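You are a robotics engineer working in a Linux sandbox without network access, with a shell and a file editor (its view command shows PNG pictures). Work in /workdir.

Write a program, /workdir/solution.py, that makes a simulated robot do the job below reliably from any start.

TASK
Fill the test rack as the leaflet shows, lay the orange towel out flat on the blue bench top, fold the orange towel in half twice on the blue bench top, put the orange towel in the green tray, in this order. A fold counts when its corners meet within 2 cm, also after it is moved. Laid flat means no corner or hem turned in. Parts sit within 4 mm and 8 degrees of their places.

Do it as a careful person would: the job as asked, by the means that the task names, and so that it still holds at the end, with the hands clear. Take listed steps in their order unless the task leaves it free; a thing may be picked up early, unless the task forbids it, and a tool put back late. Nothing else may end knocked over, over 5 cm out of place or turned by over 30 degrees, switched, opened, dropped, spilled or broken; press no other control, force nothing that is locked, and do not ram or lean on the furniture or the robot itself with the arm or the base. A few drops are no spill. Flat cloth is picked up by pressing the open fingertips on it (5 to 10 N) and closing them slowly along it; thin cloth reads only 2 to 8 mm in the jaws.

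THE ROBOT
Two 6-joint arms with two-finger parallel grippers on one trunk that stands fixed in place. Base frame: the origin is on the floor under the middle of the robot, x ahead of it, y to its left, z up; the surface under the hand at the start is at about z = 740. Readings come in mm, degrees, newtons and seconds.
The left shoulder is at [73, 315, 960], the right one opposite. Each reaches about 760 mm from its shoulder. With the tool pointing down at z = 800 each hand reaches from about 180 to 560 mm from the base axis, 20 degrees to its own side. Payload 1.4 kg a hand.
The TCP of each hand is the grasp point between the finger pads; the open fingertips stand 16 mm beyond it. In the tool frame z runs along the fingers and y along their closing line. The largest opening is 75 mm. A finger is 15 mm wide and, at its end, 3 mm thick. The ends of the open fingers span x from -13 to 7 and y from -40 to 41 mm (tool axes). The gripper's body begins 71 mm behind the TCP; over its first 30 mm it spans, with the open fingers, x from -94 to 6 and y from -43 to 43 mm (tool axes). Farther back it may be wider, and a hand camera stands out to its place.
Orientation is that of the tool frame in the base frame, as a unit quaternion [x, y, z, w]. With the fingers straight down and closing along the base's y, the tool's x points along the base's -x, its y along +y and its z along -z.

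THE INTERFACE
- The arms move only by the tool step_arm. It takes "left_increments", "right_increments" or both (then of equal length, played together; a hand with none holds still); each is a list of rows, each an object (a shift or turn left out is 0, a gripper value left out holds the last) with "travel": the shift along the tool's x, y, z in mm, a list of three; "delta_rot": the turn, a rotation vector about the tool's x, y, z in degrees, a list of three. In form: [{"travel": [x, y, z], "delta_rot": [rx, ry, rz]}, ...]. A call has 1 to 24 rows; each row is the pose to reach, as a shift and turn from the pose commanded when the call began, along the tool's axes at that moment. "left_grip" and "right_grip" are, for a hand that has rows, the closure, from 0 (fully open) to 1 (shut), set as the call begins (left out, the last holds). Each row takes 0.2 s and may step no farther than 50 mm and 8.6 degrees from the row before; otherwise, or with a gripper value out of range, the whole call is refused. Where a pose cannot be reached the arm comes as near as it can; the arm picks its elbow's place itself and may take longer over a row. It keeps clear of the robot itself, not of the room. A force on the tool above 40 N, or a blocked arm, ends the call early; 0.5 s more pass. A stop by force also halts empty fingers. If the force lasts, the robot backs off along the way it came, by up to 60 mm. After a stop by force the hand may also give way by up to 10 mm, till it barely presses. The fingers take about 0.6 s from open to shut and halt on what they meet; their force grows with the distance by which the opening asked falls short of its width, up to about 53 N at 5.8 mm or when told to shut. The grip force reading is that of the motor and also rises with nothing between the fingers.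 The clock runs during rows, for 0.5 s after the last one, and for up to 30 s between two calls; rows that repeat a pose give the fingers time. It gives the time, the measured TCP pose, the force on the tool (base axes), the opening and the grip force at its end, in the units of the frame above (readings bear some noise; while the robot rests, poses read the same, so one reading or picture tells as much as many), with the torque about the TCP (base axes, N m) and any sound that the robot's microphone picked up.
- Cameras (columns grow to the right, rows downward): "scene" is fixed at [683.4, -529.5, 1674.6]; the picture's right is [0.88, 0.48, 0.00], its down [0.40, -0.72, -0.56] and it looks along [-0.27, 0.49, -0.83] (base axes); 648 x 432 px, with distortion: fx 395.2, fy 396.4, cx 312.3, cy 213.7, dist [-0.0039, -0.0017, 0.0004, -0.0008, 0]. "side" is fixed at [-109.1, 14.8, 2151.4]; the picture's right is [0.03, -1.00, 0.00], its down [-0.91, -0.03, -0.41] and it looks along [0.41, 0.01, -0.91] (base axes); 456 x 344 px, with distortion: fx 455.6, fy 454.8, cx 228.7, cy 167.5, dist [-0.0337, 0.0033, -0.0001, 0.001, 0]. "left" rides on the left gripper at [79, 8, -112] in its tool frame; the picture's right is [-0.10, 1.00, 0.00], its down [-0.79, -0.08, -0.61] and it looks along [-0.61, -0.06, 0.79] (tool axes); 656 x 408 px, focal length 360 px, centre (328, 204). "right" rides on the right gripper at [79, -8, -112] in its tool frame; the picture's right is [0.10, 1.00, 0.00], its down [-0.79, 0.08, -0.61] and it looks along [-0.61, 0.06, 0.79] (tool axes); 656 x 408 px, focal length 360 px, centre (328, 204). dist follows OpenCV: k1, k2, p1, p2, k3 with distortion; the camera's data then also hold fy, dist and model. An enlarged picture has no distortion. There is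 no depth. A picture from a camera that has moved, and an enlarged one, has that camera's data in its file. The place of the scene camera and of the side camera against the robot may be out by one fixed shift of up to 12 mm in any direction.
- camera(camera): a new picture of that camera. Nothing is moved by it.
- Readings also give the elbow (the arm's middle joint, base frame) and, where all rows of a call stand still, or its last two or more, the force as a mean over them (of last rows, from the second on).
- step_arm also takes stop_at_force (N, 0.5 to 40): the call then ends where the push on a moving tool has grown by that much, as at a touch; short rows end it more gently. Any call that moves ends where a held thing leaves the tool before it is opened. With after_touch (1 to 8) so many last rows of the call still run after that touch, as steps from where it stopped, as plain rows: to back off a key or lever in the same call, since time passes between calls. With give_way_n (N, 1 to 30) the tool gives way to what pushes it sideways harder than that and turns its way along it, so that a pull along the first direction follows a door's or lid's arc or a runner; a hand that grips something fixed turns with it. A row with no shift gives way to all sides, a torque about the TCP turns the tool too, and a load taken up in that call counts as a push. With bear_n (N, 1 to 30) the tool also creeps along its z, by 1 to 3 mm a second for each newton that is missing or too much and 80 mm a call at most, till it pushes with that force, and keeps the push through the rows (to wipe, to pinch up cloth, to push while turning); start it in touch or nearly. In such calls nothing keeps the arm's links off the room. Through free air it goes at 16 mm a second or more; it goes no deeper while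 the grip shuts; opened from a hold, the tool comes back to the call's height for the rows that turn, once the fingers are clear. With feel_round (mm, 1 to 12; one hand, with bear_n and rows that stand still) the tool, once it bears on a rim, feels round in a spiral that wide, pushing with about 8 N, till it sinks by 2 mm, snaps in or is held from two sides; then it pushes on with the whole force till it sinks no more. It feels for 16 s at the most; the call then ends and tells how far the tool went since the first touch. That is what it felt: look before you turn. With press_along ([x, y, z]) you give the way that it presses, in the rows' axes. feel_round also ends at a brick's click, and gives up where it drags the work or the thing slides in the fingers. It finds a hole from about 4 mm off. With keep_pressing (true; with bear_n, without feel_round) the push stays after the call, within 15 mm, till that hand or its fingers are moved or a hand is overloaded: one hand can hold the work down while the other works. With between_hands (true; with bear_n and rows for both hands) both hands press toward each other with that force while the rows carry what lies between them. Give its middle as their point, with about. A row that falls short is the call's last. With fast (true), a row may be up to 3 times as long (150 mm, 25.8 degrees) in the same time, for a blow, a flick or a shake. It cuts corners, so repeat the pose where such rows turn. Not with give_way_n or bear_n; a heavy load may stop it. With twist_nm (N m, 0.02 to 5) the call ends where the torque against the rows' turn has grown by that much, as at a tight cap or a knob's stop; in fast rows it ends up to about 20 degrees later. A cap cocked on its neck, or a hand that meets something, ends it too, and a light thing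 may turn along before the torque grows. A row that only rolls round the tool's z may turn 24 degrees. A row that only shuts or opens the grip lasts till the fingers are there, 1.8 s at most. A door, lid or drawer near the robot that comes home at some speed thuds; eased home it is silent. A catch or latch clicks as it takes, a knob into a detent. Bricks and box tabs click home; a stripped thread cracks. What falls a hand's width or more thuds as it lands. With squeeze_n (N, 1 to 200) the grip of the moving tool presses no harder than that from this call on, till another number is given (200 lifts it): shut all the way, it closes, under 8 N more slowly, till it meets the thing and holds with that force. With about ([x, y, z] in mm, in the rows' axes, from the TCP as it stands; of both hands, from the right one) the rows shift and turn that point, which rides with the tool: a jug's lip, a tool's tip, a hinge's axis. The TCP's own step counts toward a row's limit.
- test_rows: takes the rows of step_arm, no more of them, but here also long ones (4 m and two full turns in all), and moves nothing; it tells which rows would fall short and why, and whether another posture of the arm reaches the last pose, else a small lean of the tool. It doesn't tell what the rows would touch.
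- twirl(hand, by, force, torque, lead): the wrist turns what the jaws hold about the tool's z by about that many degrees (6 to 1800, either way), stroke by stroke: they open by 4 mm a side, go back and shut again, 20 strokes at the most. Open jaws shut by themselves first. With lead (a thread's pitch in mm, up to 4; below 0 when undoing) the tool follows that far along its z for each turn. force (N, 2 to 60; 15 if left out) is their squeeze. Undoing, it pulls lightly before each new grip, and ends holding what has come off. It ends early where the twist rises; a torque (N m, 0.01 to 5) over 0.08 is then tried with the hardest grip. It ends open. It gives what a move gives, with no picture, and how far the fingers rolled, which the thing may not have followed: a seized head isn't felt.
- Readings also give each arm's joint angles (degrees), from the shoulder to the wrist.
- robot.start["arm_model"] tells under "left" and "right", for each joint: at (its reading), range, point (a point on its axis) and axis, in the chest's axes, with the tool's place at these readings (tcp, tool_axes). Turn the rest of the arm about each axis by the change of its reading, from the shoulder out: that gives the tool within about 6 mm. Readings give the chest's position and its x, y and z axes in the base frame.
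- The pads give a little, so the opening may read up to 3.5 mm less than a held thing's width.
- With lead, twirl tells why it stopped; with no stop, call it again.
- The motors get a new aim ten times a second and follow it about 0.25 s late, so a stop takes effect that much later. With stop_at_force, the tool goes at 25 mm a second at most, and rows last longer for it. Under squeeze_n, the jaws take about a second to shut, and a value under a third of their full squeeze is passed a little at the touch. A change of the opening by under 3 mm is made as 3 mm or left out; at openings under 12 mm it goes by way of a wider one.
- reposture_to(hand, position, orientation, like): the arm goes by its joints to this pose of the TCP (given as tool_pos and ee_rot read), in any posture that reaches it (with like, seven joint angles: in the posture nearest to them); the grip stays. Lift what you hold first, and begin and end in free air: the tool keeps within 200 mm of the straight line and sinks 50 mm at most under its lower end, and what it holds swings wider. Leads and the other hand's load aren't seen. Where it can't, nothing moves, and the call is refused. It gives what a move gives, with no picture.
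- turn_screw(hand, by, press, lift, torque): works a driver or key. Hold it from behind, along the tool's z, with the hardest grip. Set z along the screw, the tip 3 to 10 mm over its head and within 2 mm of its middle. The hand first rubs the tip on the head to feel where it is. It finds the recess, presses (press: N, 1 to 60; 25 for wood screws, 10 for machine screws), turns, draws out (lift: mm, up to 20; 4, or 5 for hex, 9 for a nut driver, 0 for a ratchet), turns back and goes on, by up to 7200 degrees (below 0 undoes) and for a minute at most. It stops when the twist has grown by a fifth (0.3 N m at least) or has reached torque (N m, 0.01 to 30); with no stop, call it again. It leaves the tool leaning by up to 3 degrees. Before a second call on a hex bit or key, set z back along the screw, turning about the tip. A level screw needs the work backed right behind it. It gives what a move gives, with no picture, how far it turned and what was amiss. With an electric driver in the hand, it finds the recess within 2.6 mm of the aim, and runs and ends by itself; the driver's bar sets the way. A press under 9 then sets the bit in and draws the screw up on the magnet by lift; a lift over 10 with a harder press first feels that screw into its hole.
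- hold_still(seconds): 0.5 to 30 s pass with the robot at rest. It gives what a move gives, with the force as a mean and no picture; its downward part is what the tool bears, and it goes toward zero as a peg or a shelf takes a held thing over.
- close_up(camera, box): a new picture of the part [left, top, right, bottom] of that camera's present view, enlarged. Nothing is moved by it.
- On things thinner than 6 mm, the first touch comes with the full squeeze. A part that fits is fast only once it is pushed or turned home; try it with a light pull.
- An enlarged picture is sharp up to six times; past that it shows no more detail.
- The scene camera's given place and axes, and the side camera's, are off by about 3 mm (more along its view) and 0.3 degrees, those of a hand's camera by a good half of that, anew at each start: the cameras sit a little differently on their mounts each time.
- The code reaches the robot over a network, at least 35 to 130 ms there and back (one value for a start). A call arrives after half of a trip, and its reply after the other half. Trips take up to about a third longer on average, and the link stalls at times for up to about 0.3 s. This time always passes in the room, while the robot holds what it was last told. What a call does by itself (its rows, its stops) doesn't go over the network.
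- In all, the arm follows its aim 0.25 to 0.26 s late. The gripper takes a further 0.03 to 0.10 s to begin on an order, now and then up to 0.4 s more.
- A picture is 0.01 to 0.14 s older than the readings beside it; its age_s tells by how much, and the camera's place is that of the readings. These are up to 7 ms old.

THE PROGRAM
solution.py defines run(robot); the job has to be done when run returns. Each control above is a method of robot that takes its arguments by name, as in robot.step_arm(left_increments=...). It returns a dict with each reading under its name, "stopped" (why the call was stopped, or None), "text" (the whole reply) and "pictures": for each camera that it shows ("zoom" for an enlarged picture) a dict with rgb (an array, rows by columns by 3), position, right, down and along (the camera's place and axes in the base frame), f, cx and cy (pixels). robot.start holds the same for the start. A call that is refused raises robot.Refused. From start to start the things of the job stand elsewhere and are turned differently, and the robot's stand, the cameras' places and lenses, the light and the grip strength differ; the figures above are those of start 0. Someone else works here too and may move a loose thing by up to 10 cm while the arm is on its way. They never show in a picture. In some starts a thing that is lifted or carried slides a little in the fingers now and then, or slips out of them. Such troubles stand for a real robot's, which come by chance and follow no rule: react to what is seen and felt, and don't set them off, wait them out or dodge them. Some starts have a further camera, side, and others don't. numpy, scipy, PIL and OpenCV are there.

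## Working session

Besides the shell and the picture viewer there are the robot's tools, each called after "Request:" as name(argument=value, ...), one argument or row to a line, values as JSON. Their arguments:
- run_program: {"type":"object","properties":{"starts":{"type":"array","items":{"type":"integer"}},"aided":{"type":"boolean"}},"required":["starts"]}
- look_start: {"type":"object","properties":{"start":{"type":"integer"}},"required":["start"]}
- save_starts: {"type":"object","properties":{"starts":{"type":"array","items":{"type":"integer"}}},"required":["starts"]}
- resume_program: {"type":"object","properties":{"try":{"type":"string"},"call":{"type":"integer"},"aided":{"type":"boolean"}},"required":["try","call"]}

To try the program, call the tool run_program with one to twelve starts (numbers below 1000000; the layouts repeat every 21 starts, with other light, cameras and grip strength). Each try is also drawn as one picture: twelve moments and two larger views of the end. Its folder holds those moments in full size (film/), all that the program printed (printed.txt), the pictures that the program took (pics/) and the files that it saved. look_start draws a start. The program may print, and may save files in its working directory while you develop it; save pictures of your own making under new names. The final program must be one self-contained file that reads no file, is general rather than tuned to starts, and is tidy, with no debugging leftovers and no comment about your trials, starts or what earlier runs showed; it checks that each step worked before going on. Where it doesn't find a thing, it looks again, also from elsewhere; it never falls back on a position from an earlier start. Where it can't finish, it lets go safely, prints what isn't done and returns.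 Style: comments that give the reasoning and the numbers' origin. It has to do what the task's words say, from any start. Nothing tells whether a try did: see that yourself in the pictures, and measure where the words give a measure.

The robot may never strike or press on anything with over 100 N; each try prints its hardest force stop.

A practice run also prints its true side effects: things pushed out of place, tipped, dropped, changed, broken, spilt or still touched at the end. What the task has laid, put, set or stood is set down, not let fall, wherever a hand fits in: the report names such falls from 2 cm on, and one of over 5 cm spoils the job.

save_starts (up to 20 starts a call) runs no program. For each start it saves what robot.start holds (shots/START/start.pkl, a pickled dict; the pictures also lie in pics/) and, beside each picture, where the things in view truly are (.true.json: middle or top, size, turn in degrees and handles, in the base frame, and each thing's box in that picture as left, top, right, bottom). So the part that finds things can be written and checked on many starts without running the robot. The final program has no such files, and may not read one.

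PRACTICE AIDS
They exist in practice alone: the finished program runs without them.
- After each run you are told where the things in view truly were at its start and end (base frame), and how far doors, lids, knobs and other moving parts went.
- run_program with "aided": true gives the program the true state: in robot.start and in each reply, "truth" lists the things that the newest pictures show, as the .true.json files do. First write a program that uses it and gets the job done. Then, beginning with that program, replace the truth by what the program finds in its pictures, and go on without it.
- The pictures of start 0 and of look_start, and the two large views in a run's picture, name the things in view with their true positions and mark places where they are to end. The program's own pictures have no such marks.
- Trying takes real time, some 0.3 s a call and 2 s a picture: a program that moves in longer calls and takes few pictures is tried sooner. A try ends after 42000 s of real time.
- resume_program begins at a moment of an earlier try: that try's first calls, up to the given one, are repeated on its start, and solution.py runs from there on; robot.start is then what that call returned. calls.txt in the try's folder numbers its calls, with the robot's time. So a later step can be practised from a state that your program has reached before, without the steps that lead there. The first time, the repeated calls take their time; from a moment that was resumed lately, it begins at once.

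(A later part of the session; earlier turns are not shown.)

```bash
cd /workdir; cat src/85_fold.py src/90_run.py exp/dev.py exp/t4.py; cat build.sh
```

```text
# ------------------------------------------------------------------ folding

def steady_poses(bench, hand, spots, yaws, tilt=0.0):
    """Poses with the fingertips at some spots, all with the same least lean that
    reaches them: a change of lean on the way would twist the towel."""
    arm = bench.rig.arms[hand]
    for lean in range(0, 45, 2):
        poses = [touching(spot, rot_x(tilt) @ tool_axes(yaw, lean)) for spot, yaw in zip(spots, yaws)]
        needed = poses + [shifted(poses[0], -give(hand, poses[0], PRESS) * UP), look_from(poses[0])]
        if all(arm.reaches(pose, 1.5) for pose in needed):
            return poses
    raise Trouble(f"the {hand} hand can't reach the towel where it lies")


def look_at_spot(bench, hand, pose, z, back=100):
    """The towel's outline as a hand sees it from just before a pinch.  What
    is left of the hand's errors is then the same in the look and the pinch."""
    bench.travel(hand, shifted(pose, -back * pose[1][:, 2]), MAX_OPENING)
    return Outline(bench, z).add(bench.rig.look(hand), in_the_open=True)


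def box_corners(pose, sides):
    """Near left, far left, far right and near right."""
    return placed(pose, flat(sides / 2 * [(-1, 1), (1, 1), (1, -1), (-1, -1)], 0))[:, :2]


def fold_lengthwise(bench, place, outline, lead, height):
    """Lift the flat towel by the middles of its short hems and lay it down
    with the fold ahead.  Its own weight then brings the corners together."""
    corners, poses, ends = box_corners(*outline.rectangle()), {}, {}
    end_x = place[0] + 20
    for (hand, side), (near, far) in zip(SIDE.items(), (corners[[0, 1]], corners[[3, 2]])):
        view = outline
        for looks in range(2):
            near, far = view.tip(near)[0], view.tip(far)[0]
            along = unit(far - near)
            middle = (near + far) / 2 - lead / 2 * along
            hem = view.border[norm(view.border - middle) < 60]
            hem = hem[abs((hem - middle) @ along).argmin()]
            inward = side * along[::-1] * [1, -1]
            spot = middle + ((hem - middle) @ inward + 22) * inward
            poses[hand], ends[hand] = steady_poses(
                bench, hand, [flat(spot, BENCH_Z + LAYER), flat([end_x, spot[1] + 2 * side], BENCH_Z + height)],
                [heading(inward), -90 * side])
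            if not looks:
                view = look_at_spot(bench, hand, poses[hand], BENCH_Z + LAYER / 2)
        say("hem", hand, near, far, "spot", spot, "true", np.int32(tw()["own_corners"]).tolist())  # DEV
    if len(pinch(bench, poses, 56)) < 2:
        raise Trouble("the hands do not catch the towel's hems")
    after_pinch(bench, poses)  # DEV
    hang(bench, ends, X, 115, 180, step=20)
    draw_out(bench, ends, X, 115, 180)
    let_go(bench, list(SIDE), 56)


def packet_place(bench, place, x):
    """Where the second fold is to lie: as far right as the left hand reaches upright."""
    reach = np.sqrt(470 ** 2 - (x - shoulder("left")[0]) ** 2)
    return np.array([x, max(shoulder("left")[1] - reach, place[1] - 150)])


def fold_across(bench, place, outline, lead, off, opening):
    """Lift the strip by its middle and lay it down with the fold to the right."""
    bench.park("right")
    for looks in range(2):
        box, sides = outline.rectangle()
        spot = placed(box, np.array([-off, lead / 2, 0]))
        pose, end = steady_poses(
            bench, "left", [flat(spot, BENCH_Z + 2 * LAYER), flat(packet_place(bench, place, spot[0]), BENCH_Z + 25)],
            [heading(box[1][:, 0]), 0])
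        if not looks:
            outline = look_at_spot(bench, "left", pose, BENCH_Z + LAYER, 170)
    say("strip", box[0], sides, "spot", spot, "true", np.int32(tw()["own_corners"]).tolist())  # DEV
    if not pinch(bench, {"left": pose}, opening):
        raise Trouble("the left hand does not catch the folded towel")
    after_pinch(bench, ["left"])  # DEV
    hang(bench, {"left": end}, -Y, 170, 300, step=25)
    draw_out(bench, {"left": end}, -Y, 170, 300)
    let_go(bench, ["left"], opening)


def move_packet(bench, outline, target, height, run, tilt, opening, outside):
    """Take the packet by its second fold, with one finger on the bench beyond it
    so that all layers are caught, and lay it down with the fold at the target."""
    bench.park("left")
    for looks in range(2):
        box, sides = outline.rectangle()
        local = placed(inverse(box), flat(outline.border))
        fold = local[abs(local[:, 0]) < 12, 1].min()
        spot = placed(box, np.array([0, fold - outside + opening / 2 * np.cos(np.radians(tilt)), 0]))
        pose, end = steady_poses(
            bench, "right", [flat(spot, BENCH_Z + opening / 2 * np.sin(np.radians(tilt))), flat(target, BENCH_Z + height)],
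            [heading(box[1][:, 0]), 0], tilt)
        if not looks:
            outline = look_at_spot(bench, "right", pose, BENCH_Z + 2 * LAYER, 150)
    say("packet", box[0], sides, "spot", spot)  # DEV
    if not pinch(bench, {"right": pose}, opening):
        raise Trouble("the right hand does not catch the folded towel")
    after_pinch(bench, ["right"])  # DEV
    carry(bench, {"right": behind(pose, -Y, 60, 130)}, {"right": behind(pose, -Y, 110, 230)}, step=25, free=False)
    carry(bench, {"right": behind(end, -Y, run, 215)}, step=25, free=False)
    draw_out(bench, {"right": end}, -Y, 185, run)
    let_go(bench, ["right"], 45)
def run(robot):
    bench = Bench(Rig(robot))
    bench.get_ready()
    say("rack", bench.rack[0], *[arm.errors for arm in bench.rig.arms.values()])  # DEV
    fill_rack(bench)
    bench.park("right")


# ---- dev only
import pickle, time, traceback
np.set_printoptions(precision=1, suppress=True, linewidth=200)
LOG = []
class Logged:
    def __init__(s, robot):
        s.r = robot; s.start = robot.start; s.Refused = robot.Refused; s.t0 = time.time()
        LOG.append(dict(call='start', args={}, reply=dict(robot.start)))
    def __getattr__(s, name):
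        def f(**k):
            try: r = getattr(s.r, name)(**k)
            except s.r.Refused as e:
                LOG.append(dict(call=name, args=k, refused=str(e))); raise
            q = dict(r)
            if q.get('pictures'): q['pictures'] = {c: dict(p, rgb=cv2.imencode('.jpg', p['rgb'], [cv2.IMWRITE_JPEG_QUALITY, 96, cv2.IMWRITE_JPEG_SAMPLING_FACTOR, cv2.IMWRITE_JPEG_SAMPLING_FACTOR_444])[1].tobytes()) for c, p in q['pictures'].items()}
            LOG.append(dict(call=name, args=k, reply=q)); return r
        return f
def ncalls(): return sum(1 for l in LOG if 'reply' in l) - 1
def note(tag, **k):
    LOG.append(dict(note=tag, n=ncalls(), **k))
def say(*a):
    t = [l['reply']['time'] for l in LOG if 'reply' in l and 'time' in l['reply']][-1]
    with open('say.txt', 'a') as f: print(f'[{ncalls()} {t:.0f}s]', *a, file=f)
def truth(name):
    return [t for t in LOG[0]['reply']['truth'] if name in t['name']]
def run(robot):
    try: main(Logged(robot))
    except Exception:
        say(traceback.format_exc()[-900:]); print(traceback.format_exc().splitlines()[-1][:150])
    finally:
        pickle.dump(LOG, open('log.pkl', 'wb'))
DEV = {}
def snap(tag, cam=None):
    rig = DEV.get('rig')
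    if rig is None: return
    for cam in ([cam] if cam else list(rig.fixed)[:DEV.get('cams', 1)]):
        c = DEV.get('mid', np.array([450, 150, 800.]))
        rig.look(cam, c + np.array([(x, y, z) for x in (-220, 220) for y in (-280, 280) for z in (-60, 200 if tag == 'hang' else 0)])); note('snap-' + tag)
    t = tw()
    say('snap', tag, np.int32(t['own_corners']).tolist(), t['lies_open'], 'w', [a.width for a in rig.arms.values()], 'wall', int(time.time() - DEV['t0']))
def tw():
    for l in LOG[::-1]:
        for t in (l.get('reply') or {}).get('truth') or []:
            if t['name'] == 'orange towel': return t
def clear(bench):
    rig = bench.rig; h = 'left'
    items = {tuple(t['centre']): t for t in LOG[0]['reply']['truth'] if t['name'].startswith('sample') or 'bottle' in t['name']}
    b = truth('blue bench')[0]['top']; bench.park('right')
    for c, t in sorted(items.items(), key=lambda a: -a[0][1]):
        c = np.array(c); yaw = heading(c - shoulder(h))
        if 'vial' in t['name']: yaw = yaw + wrap(t['yaw'] - yaw, 90)
        if c[1] > b[1] + 500: continue
        try:
            if c[0] < 300: yaw += 90 if yaw < 0 else -90
            g = leaning(bench, h, (at_height(c, 780), tool_axes(yaw))); up = shifted(g, 100 * UP)
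            bench.travel(h, up, 52); carry(bench, {h: g}, step=45); rig.grip([h], 0, 1)
            d = np.array([max(b[0] - 420, 130), max(b[1] + 500, 600), 900.]) if b[0] > 540 else np.array([200, b[1] + 700, 900.])
            carry(bench, {h: up}, step=45); bench.travel(h, (d, tool_axes(70))); rig.grip([h], 50, 1)
        except Trouble as t:
            say('clear', c, t); rig.jump(h, PARKED[h]); rig.grip([h], 50, 1)
def quick(robot):
    bench = Bench(Rig(robot)); DEV.update(rig=bench.rig, t0=time.time())
    bench.get_ready(); say("rack", bench.rack[0], *[arm.errors for arm in bench.rig.arms.values()])
    bench.survey('left', lambda: True); bench.items = []; bench.place_leaflet()
    bench.racked = {hole: Item(kind, (flat(hole, -22), np.eye(3))) for kind, hole in STEPS}
    clear(bench); bench.park('left')
    return bench

class Saver(pickle.Pickler):
    def persistent_id(s, o): return o.__name__ if isinstance(o, type) and globals().get(o.__name__) is o else None
class Loader(pickle.Unpickler):
    def persistent_load(s, n): return globals()[n]
def keep(tag, **k):
    "checkpoint for resume_program"
    b = DEV['bench']; r = b.rig.robot; b.rig.robot = None
    try:
        with open(f'cp{ncalls() + DEV.get("base", 0)}.pkl', 'wb') as f: Saver(f).dump(dict(bench=b, tints=BENCH_TINTS, tag=tag, **k))
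        say('CHECKPOINT', tag)
    except Exception as e: say('no checkpoint', e)
    b.rig.robot = r
def restore(robot, path):
    c = Loader(open(path, 'rb')).load(); b = c['bench']; b.rig.robot = robot; BENCH_TINTS.update(c['tints'])
    DEV.update(rig=b.rig, t0=time.time(), bench=b); return b

import os, random
R = random.Random(os.urandom(4))
def corners(): return np.array(tw()['own_corners'])
def pairs():
    c = corners(); return 'pairs', [np.int32((c[a] - c[b])[:2]).tolist() for a, b in ((0, 3), (1, 2), (0, 1), (3, 2))]
def true_flat():
    c = corners(); d = norm(c - np.roll(c, -1, 0)); return (d > [368, 255, 368, 255]).all() and c[:, 2].max() < 765 and tw()['lies_open'] >= 0.93
def look_all(bench, tag, z=BENCH_Z + 2.5):
    o = see_towel(bench, list(SIDE), z); r, sides = o.rectangle(); note('look-' + tag)
    for h in SIDE: bench.park(h)
    snap(tag); c = corners()
    say('RECT', tag, r[0][:2], round(heading(r[1][:, 0])), sides, 'area', round(len(o.cells) * 4 / TOWEL.prod(), 3), 'true', np.int32(norm(c - np.roll(c, -1, 0))), tw()['lies_open'], *(pairs() if tag != 'flat' else ()))
    return o
def after_pinch(bench, hands):
    for h in hands: bench.rig.look(h); note('pinched')
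    snap('took')
def peek(bench, hand, point, yaws, tag):
    for yaw in yaws:
        for lean in (20, 28, 36):
            pose = shifted(touching(flat(point), tool_axes(yaw, lean)), 0); pose = shifted(pose, -70 * pose[1][:, 2] + 25 * UP)
            if bench.rig.arms[hand].reaches(pose, 2) and bench.room(hand, pose) > 10:
                bench.travel(hand, pose, 75); bench.rig.look(hand); note('peek-' + tag); break
def late(): return time.time() - DEV['t0'] > DEV['limit']
def trouble(t): say('TROUBLE', t if isinstance(t, Trouble) else traceback.format_exc()[-600:])
def spread(bench, place):
    o = see_towel(bench, list(SIDE)); way = 0 * X; lays = fails = 0; keeper = 'left'
    while not late():
        try:
            hem = open_hem(o, way) if lays < 3 and len(o.cells) * 4 > 0.7 * TOWEL.prod() else None
            if hem:
                pair, way = hem; say('REFINE', way); lays += 1
                for h in SIDE: pinch_corner(bench, h, o, pair[h], 180 * (way[0] > 0))
            else:
                say('OPEN', keeper); lays = 0; open_up(bench, place, o, keeper); way = -X; keeper = OTHER[keeper]; fails = 0
            lay_flat(bench, place, way)
        except Exception as t:
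            trouble(t); put_down(bench, place); fails += 1
            if fails % 2 == 0: keeper = OTHER[keeper]
        o = look_all(bench, 'flat')
        if true_flat(): keep('flat'); return o
def within(idx, lim): return all(norm(np.array(pairs()[1][k], float)) < lim for k in idx)
def folds(bench, place, o):
    height = R.choice([15, 25]); say('FOLD1', height)
    fold_lengthwise(bench, place, o, 20, height); o = look_all(bench, 'fold1', BENCH_Z + 5); keep('fold1')
    c = box_corners(*o.rectangle()); peek(bench, 'left', c[0], [-30], 'fold1'); bench.park('left'); peek(bench, 'right', c[3], [30], 'fold1')
    if not within((0, 1), 45): return
    off, op = R.choice([0, 15]), R.choice([56, 70]); say('FOLD2', off, op)
    fold_across(bench, place, o, 0, off, op); o = look_all(bench, 'fold2', BENCH_Z + 10); keep('fold2')
    box = o.rectangle(); peek(bench, 'left', box_corners(*box)[0], [-45, -10], 'fold2')
    if not within(range(4), 60): return
    tilt, op = R.choice([15, 30]), R.choice([56, 70]); say('MOVE', tilt, op)
    t = bench.tray.mean(0); DEV['mid'] = t + [0, 100, 60]
    move_packet(bench, o, t[:2] - [0, 87], 34, 270, tilt, op, 8); o = look_all(bench, 'tray', BENCH_Z + 14)
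    peek(bench, 'right', box_corners(*o.rectangle())[0], [0, -30], 'tray')
    if late(): return
    pose, = steady_poses(bench, 'right', [flat(t, BENCH_Z + 20)], [0]); bench.travel('right', look_from(pose), 75)
    pinch(bench, {'right': pose}, 60); ends = {'right': held_at(place, 30, 30)}
    hang(bench, ends, Y, 260, 100); draw_out(bench, ends, Y, 260, 100); let_go(bench, ['right'])
def towel(bench):
    place = work_place(bench); DEV['place'] = place; say('place', place)
    while not late():
        DEV['mid'] = place + 60 * UP
        try:
            o = spread(bench, place)
            if o: folds(bench, place, o)
        except Exception as t:
            trouble(t); put_down(bench, place)
def main(robot):
    bench = quick(robot); DEV.update(bench=bench, limit=3600)
    keep('racked'); towel(bench)
#!/bin/bash
# build.sh [exp files...] : dev build; build.sh final : final program
cd /workdir
if [ "$1" = final ]; then cat src/*.py | grep -v '# DEV$' > solution.py
else (cat src/*.py | sed 's/^def run(robot)/def main(robot)/'; cat exp/dev.py "$@") > solution.py; fi
python3 -m py_compile solution.py && wc -l solution.py
```

```bash
cd /workdir; cat src/60_rack.py; grep -n "def open_up" -A60 runs/015_start63/solution.py | head -90
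```

```text
# --------------------------------------------------------- filling the rack

# The leaflet's steps: bottles into the rings of their colour, vials into the
# square holes, the cup into the big hole.
STEPS = ([(BOTTLES[colour], ring) for colour, ring in RINGS.items()]
         + [(VIAL, square) for square in SQUARES] + [(CUP, CUP_HOLE)])
GRIP_HEIGHT = 44.0      # the fingertips stay 6 mm above the rack when an item is home
SQUEEZE = 25.0          # firm against the rim of a hole, mild for thin plastic
HOVER = 70.0            # from here the fingertips clear every item
LEANS = (0, 10, 20, 30, 40, -12, -24)    # a leaning hand reaches farther, or nearer


def tool_yaws(item_pose, kind):
    """The yaws at which the jaws can close on an item: any, or square to a vial's faces."""
    return heading(item_pose[1][:, 0]) + np.arange(0, 360, 90) if kind.square else np.arange(-180, 180, 15)


def hover_over(grasp):
    return shifted(grasp, grasp[1][:, 2] * HOVER / grasp[1][2, 2])


def plan_grasp(bench, hand, item, leans):
    """The pose and opening that leave the fingers most room, or None."""
    arm, best = bench.rig.arms[hand], (0, None)
    heap = np.minimum(CELL * ndimage.distance_transform_edt(bench.towel), 75) + BENCH_Z
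    for lean in leans:
        # The closing jaws turn a vial square to themselves, if it is not too far askew.
        for yaw, askew in itertools.product(tool_yaws(item.pose, item.kind), (0, -20, 20) if item.kind.square else [0]):
            grasp = item.place + GRIP_HEIGHT * UP, tool_axes(yaw + askew, lean)
            way_in = [blend(grasp, hover_over(grasp), part) for part in (0, 0.15, 0.4, 1)]
            cost = 0.1 * abs(lean) + 0.25 * abs(askew) + 0.01 * norm(turn_of(grasp[1] @ arm.goal[1].T))
            if 25 - cost < best[0] or not all(arm.reaches(pose, 2) for pose in way_in):
                continue
            for gap in (11, 8, 5):
                opening = item.kind.width + 0.3 * abs(askew) + 2 * gap
                room = min(bench.room(hand, pose, opening, item) for pose in way_in)
                points = placed(grasp, hand_points(opening))
                # Brushing the towel does no harm, but pinching it would.
                soft = np.clip((points[:, 2] - heap[cell_of(points)]).min() + 5, 4, 10)
                score = 15 + min(room, gap, soft) - cost
                if room > 1 and score > best[0]:
                    best = score, (grasp, opening)
    return best[1]


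def pick(bench, hand, item, leans):
    """Grip an item and lift it a little."""
    rig, arm, kind = bench.rig, bench.rig.arms[hand], item.kind
    bench.park(OTHER[hand])
    for _ in range(5):
        plan = plan_grasp(bench, hand, item, leans)
        if plan is None:
            raise Trouble(f"no room to grip the {kind.name}")
        grasp, opening = plan
        if item.camera == hand and norm(hover_over(grasp)[0] - arm.goal[0]) < 20 and norm(
                turn_of(grasp[1] @ arm.goal[1].T)) < 17:
            break
        bench.travel(hand, hover_over(grasp), MAX_OPENING)
        bench.items.remove(item)
        found = [new for new in bench.note_items(rig.look(hand)) if new.kind is kind]
        note("hover")  # DEV
        if not found:
            raise Trouble(f"the {kind.name} is no longer where it was seen")
        item = min(found, key=lambda new, old=item: norm(new.place - old.place))
    bench.items.remove(item)
    rig.move(hand, hover_over(grasp), grasp, step=20, **{f"{hand}_grip": 1 - opening / MAX_OPENING})
    miss = placed(inverse(arm.pose), grasp[0])  # DEV
    rig.grip([hand], 0, 5, squeeze_n=SQUEEZE)
    say("pick", hand, kind.name, "miss", miss, "w", arm.width, "open", opening, "yaw", round(heading(np.cross(grasp[1][:, 1], UP))))  # DEV
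    if not -4 < arm.width - kind.width < 3:
        rig.grip([hand], opening)
        raise Trouble(f"the jaws did not close on the {kind.name}")
    # The jaws centre the item and square it to themselves.
    arm.held = Item(kind, (placed(inverse(arm.pose), item.place) * [1, 0, 1],
                           grasp[1].T @ rot_z(heading(np.cross(grasp[1][:, 1], UP)))))
    rig.move(hand, shifted(grasp, 20 * UP), step=12)


def check_grip(arm):
    if arm.width < arm.held.kind.width - 5:
        name, arm.held = arm.held.kind.name, None
        raise Trouble(f"the {name} has slipped out of the {arm.hand} hand")


def measure_held(rig, hand):
    """See how the item sits in the jaws; the bare bench should be behind it.

    One camera can't tell a shift across the fingers from a slide along them.
    Up to 3 mm it is taken for the first, which the approach may leave."""
    arm, held = rig.arms[hand], rig.arms[hand].held
    check_grip(arm)
    picture = rig.look(hand)
    picture.pose = arm.true_mount
    fits = []
    for across in (-2.5, 0, 2.5):
        pose, quality = fit_item(picture, held.kind, shifted(held.pose, [across, 0, 0]), [4, 1, 0, 1, 2, 0], (2, 1, 1))
        fits.append((quality - 0.01 * norm(pose[0] - held.pose[0]), pose))
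    if max(score for score, _ in fits) < 0.8:
        for slide, swing_angle in itertools.product((-4, 0, 4, 8, 12, 16), (-18, -12, -6, 0, 6, 12, 18)):
            guess = compose((np.array([0, 0, slide]), rot_y(swing_angle)), held.pose)
            pose, quality = fit_item(picture, held.kind, guess, [0, 1, 2, 1, 2, 0], (2, 1))
            fits.append((quality - 0.05 - 0.003 * norm(pose[0] - held.pose[0]), pose))
    score, pose = max(fits, key=lambda fit: fit[0])
    say("held", hand, held.kind.name, "q", round(score, 2), "d", pose[0] - held.pose[0], turn_of(pose[1] @ held.pose[1].T))  # DEV
    note("held", kind=held.kind.name, before=held.pose, after=pose, mount=arm.true_mount)  # DEV
    if score > 0.5:
        held.pose = pose


def holding(held, place, yaw):
    """The tool pose at which the held item stands upright at a place."""
    return compose((place, rot_z(yaw)), inverse(held.pose))


def stand(bench, hand):
    """Stand the held item on a free spot where the right hand can take it."""
    rig, arm, best = bench.rig, bench.rig.arms[hand], (-np.inf, None, None)
    held, opening = arm.held, arm.held.kind.width + 14
    bare = CELL * ndimage.distance_transform_edt(bench.top & ~bench.towel)
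    for place in flat(grid((220, 520), (-160, 161), 20)).reshape(-1, 3):
        space = min(bare[cell_of(place)] + 35, bench.distance(place[None] + 10 * UP), 90)
        score = space - 0.03 * abs(place[1]) - 0.1 * max(norm(place[:2] - shoulder("right")[:2]) - 430, 0)
        if bare[cell_of(place)] < 25 or score < best[0]:
            continue
        if plan_grasp(bench, "right", Item(CUP, (place, np.eye(3))), [0]) is None:
            continue
        for yaw in sorted(range(-120, 121, 15), key=lambda yaw: abs(yaw + 45 * SIDE[hand])):
            pose = holding(held, place, yaw)
            if all(arm.reaches(p, 3) and bench.room(hand, p, opening) > 10 for p in (pose, hover_over(pose))):
                best = score, place, yaw
                break
    _, place, yaw = best
    if place is None:
        raise Trouble("no free spot within reach")
    bench.travel(hand, holding(held, place + 20 * UP, yaw))
    measure_held(rig, hand)
    # Aiming 4 mm too low makes sure that the item is down before it is let go.
    rig.move(hand, holding(held, place + 10 * UP, yaw), holding(held, place - 4 * UP, yaw), step=10, free=False)
    stood, arm.held = compose(arm.pose, held.pose), None
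    rig.grip([hand], opening)
    bench.items.append(Item(held.kind, (flat(stood[0]), rot_z(heading(stood[1][:, 0])))))
    carry(bench, {hand: hover_over(arm.goal)}, step=25)
    return bench.items[-1]


def settle(rig, hand, pose):
    """Come down to a pose with every joint turning the way it will go on to
    turn.  Friction then leaves the same error each time, which can be taken off."""
    arm = rig.arms[hand]
    end = arm.reading_for(pose)
    back = arm.reading_for(shifted(pose, 12 * UP)) - end
    back = np.where(back < -0.1, np.minimum(back, -0.7), np.maximum(back, 0.7))
    path = line(arm.goal, arm.true_pose(end + back), 15)
    rig.play({hand: path + [arm.true_pose(end + part * back) for part in (1, 0.6, 0.3, 0.1, 0.03, 0, 0)]}, False)


def try_hole(bench, hole, yaw):
    """Line the held item up over its hole by eye and push it in.  The holes
    leave 1 mm all round, so it may meet the rim; then it is lifted for a new go
    a little aside, first along the camera's view, where the eye is least sure."""
    rig, arm = bench.rig, bench.rig.arms["right"]
    held, looks = arm.held, 0
    goal = holding(held, placed(bench.rack, hole + 9 * UP), yaw)
    wanted = hole + 5 * UP, bench.rack[1].T @ rot_z(yaw)
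    asides = list(flat([(0.3, 0), (0.9, 0), (2, 0), (-1, 0), (0.9, 1.3), (0.9, -1.3), (3, 0), (-2, 0)], 0) @ wanted[1].T)

    def observe():
        """The rack's pose as the camera sees it now, and the item's in the rack's frame."""
        check_grip(arm)
        rack = bench.see_rack(rig.look("right"))
        note("over", kind=held.kind.name, before=held.pose, after=held.pose, mount=arm.true_mount)  # DEV
        if rack is None:
            raise Trouble("the rack is not where it was")
        return rack, compose(inverse(rack), compose(arm.pose, held.pose))

    for go in range(24):
        wanted, looks = (hole + asides[0] + 5 * UP, wanted[1]), looks + 1
        settle(rig, "right", goal)
        rack, seen = observe()
        say("over", held.kind.name, "foot", seen[0] - hole, turn_of(seen[1] @ wanted[1].T))  # DEV
        # The joints stop with a scatter of about 1 mm, so the errors are averaged.
        corrected = compose(compose(compose(rack, wanted), inverse(compose(rack, seen))), goal)
        start, goal = goal, blend(goal, corrected, 1 / min(go + 1, 3))
        if norm((seen[0] - wanted[0])[:2]) > 0.8 + 0.1 * looks:
            continue
        top = arm.pose[0][2] - seen[0][2]
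        drift = arm.pose[0]  # DEV
        rig.move("right", shifted(start, -(seen[0][2] + 11) * UP), step=4, free=False)
        say("down", round(top - arm.pose[0][2], 1), arm.pose[0] - drift, arm.force)  # DEV
        if top - arm.pose[0][2] > 5:
            rig.move("right", shifted(start, -(seen[0][2] + HOLE_DEPTH + 5) * UP), step=6, free=False)
            say("home", round(top - arm.pose[0][2], 1), arm.force)  # DEV
            if top - arm.pose[0][2] > HOLE_DEPTH - 6:
                return True
            rig.move("right", start, step=10, free=False)
        else:
            # The foot is on the rim, which tells how far from the camera it is.
            ray = unit(held.pose[0] - arm.true_mount[0])
            slide = ray * np.clip(observe()[1][0][2], -8, 8) / ray[2]
            held.pose, goal = shifted(held.pose, slide), shifted(goal, -goal[1] @ slide)
            say("rim", slide)  # DEV
        tried, looks = asides.pop(0), 0
        if not asides:
            break
        goal = shifted(goal, rack[1] @ (asides[0] - tried))
    rig.move("right", shifted(goal, 12 * UP), step=10, free=False)
    return False


def insert(bench, hole):
    """Put the right hand's item into a hole of the rack."""
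    rig, arm = bench.rig, bench.rig.arms["right"]
    held, kind, centre = arm.held, arm.held.kind, flat(hole, 0)
    measure_held(rig, "right")

    def score(yaw):
        poses = [holding(held, placed(bench.rack, centre + z * UP), yaw) for z in (-HOLE_DEPTH, 0, 60)]
        if not all(arm.reaches(pose, 2) for pose in poses):
            return -np.inf
        return min(min(bench.room("right", pose, kind.width + 8) for pose in poses), 12) - 0.02 * abs(wrap(yaw))

    yaw = max(tool_yaws(bench.rack, kind), key=score)
    bench.travel("right", holding(held, placed(bench.rack, centre + 22 * UP), yaw))
    if not try_hole(bench, centre, yaw):
        raise Trouble(f"the {kind.name} does not go into its hole")
    arm.held = None
    rig.grip(["right"], kind.width + 10)
    rig.move("right", shifted(arm.goal, 20 * UP), shifted(arm.goal, (HOVER + 10) * UP), step=25, free=False)
    bench.racked[hole] = Item(kind, (centre - HOLE_DEPTH * UP, np.eye(3)))
    picture = rig.look("right")
    note("racked")  # DEV
    if not bench.shows_home(picture, bench.see_rack(picture) or bench.rack, hole):
        bench.review_rack()


def rack_item(bench, kind, hole):
    """The left hand passes on what the right hand can't reach, by way of the bench."""
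    ways = [("right", [0]), ("left", LEANS), ("right", LEANS)]
    for item, (hand, leans) in itertools.product(bench.find(kind), ways):
        if plan_grasp(bench, hand, item, leans) is not None:
            if leans is LEANS:
                pick(bench, hand, item, leans)
                item = stand(bench, hand)
            pick(bench, "right", item, [0])
            return insert(bench, hole)
    raise Trouble(f"neither hand can grip the {kind.name}")


def free_hands(bench):
    """After trouble: put down what is still held and draw the hands back."""
    for hand, arm in bench.rig.arms.items():
        if arm.goal[0][2] < BENCH_Z + GRIP_HEIGHT + HOVER - 5:
            carry(bench, {hand: (at_height(arm.goal[0], BENCH_Z + GRIP_HEIGHT + HOVER), arm.goal[1])}, step=20, free=False)
        if arm.held is not None and arm.width > arm.held.kind.width - 5:
            stand(bench, hand)
        arm.held = None


def fill_rack(bench):
    bench.survey("left", lambda: len(bench.items) >= len(STEPS))
    bench.place_leaflet()
    say("items", [(i.kind.name, i.place[:2].round().tolist()) for i in bench.items], "leaflet", bench.leaflet[0][0], round(heading(bench.leaflet[0][1][:, 0])), bench.leaflet[1], "tray", bench.tray.ravel())  # DEV
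    troubled = False
    for _ in range(len(STEPS) + 10):
        try:
            if troubled:
                free_hands(bench)
                bench.review_rack()
            undone, troubled = [(kind, hole) for kind, hole in STEPS if hole not in bench.racked], False
            if undone:
                rack_item(bench, *undone[0])
            else:
                bench.review_rack()
                if len(bench.racked) == len(STEPS):
                    return
        except Trouble as trouble:
            print(f"Trying again: {trouble}.")
            say("TROUBLE", trouble)  # DEV
            troubled = True
    raise Trouble("missing in the rack: " + ", ".join(kind.name for kind, hole in STEPS if hole not in bench.racked))
1886:def open_up(bench, place, outline):
1887-    """Take hold of the two corners of a long side.
1888-
1889-    Hung by any point, its lowest point is a corner.  Stretched between that
1890-    point and that corner, it hangs in two flaps that end in the corners next to it."""
1891-    rig, left, right = bench.rig, bench.rig.arms["left"], bench.rig.arms["right"]
1892-    bench.park("right")
1893-    tips = outline.tips()[:3]
1894-    if not tips:
1895-        raise Trouble("no corner of the towel shows")
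1896-    pinch_corner(bench, "left", outline, min(tips, key=lambda tip: tip[0] - tip[1]))
1897-    length = norm(TOWEL) - 25
1898-    ends = {"left": held_at(place + [-20, length - 110, 0], 25, -30)}
1899-    hang(bench, ends, Y, length)
1900-    draw_out(bench, ends, Y, length)
1901-    outline = see_towel(bench, ["right"])
1902-    pinch_corner(bench, "right", outline, outline.border[norm(outline.border - ends["left"][0][:2]).argmax()])
1903-    gap = norm(fingertips_of(left.goal) - fingertips_of(right.goal))
1904-    middle = place + [TOWEL[0] / 2 - 20, 35, 0]
1905-    hang(bench, abreast(middle, gap - 15, 25, 60), X, 220)
1906-    gap = tighten(bench, norm(TOWEL) - 40)
1907-    draw_out(bench, abreast(middle, gap, 25, 60), X, 220)
1908-    let_go(bench, ["right"])
1909-    # Only the upper flap's corner will do; the upper flap would hang over the other's hem.
1910-    outline, held = see_towel(bench, ["right"]), fingertips_of(left.pose)[:2]
1911-    tips = [tip for tip in outline.tips() if tip[0] < held[0] - 70 and abs(norm(tip - held) - TOWEL[1] + 40) < 70]
1912-    shares = [outline.hem_share(tip, held, 50) for tip in tips]
1913-    say("tips", [(tip, round(norm(tip - held)), round(outline.hem_share(tip, held, 50), 2)) for tip in outline.tips()])  # DEV
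1914-    if max(shares, default=0) < 0.75:
1915-        raise Trouble("no long hem of the towel lies open")
1916-    pinch_corner(bench, "right", outline, tips[np.argmax(shares)])
1917-
1918-
1919-def lay_flat(bench, place, way):
1920-    """Lay the towel by the corners of a long side, which end up ahead on the way."""
1921-    middle, length, yaw = place + (TOWEL[0] / 2 - 35) * way, TOWEL[0] - 25, -45 * way[0]
1922-    hang(bench, abreast(middle, TOWEL[1] - 110, 20, yaw), way, length)
1923-    gap = tighten(bench, TOWEL[1] - 20)
1924-    RELEASE(bench, middle, gap, yaw, way, length)
1925-
1926-
1927-def open_hem(outline, last_way):
1928-    """The left and right corner of the best long hem that lies open across the
1929-    robot's front, and the way from the towel to it; None if there is none."""
1930-    best = np.inf, None
1931-    for right, left in itertools.permutations(outline.tips()[:6], 2):
1932-        short = TOWEL[1] - norm(left - right)
1933-        if left[1] - right[1] > 250 and -25 < short < 60 and outline.hem_share(left, right, 0) > 0.85:
1934-            way = X * np.sign((left + right)[0] / 2 - outline.cells[:, 0].mean())
1935-            creases = sum((norm(PLAN[outline.lines] - corner) < 70).sum() for corner in (left, right))
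1936-            cost = abs(short) + 0.1 * creases + 15 * (way @ last_way > 0)
1937-            say("  hem", left, right, round(short), creases, round(cost))  # DEV
1938-            if cost < best[0]:
1939-                best = cost, ({"left": left, "right": right}, way)
1940-    return best[1]
1941-def main(robot):
1942-    bench = Bench(Rig(robot))
1943-    bench.get_ready()
1944-    say("rack", bench.rack[0], *[arm.errors for arm in bench.rig.arms.values()])  # DEV
1945-    fill_rack(bench)
1946-    bench.park("right")
```

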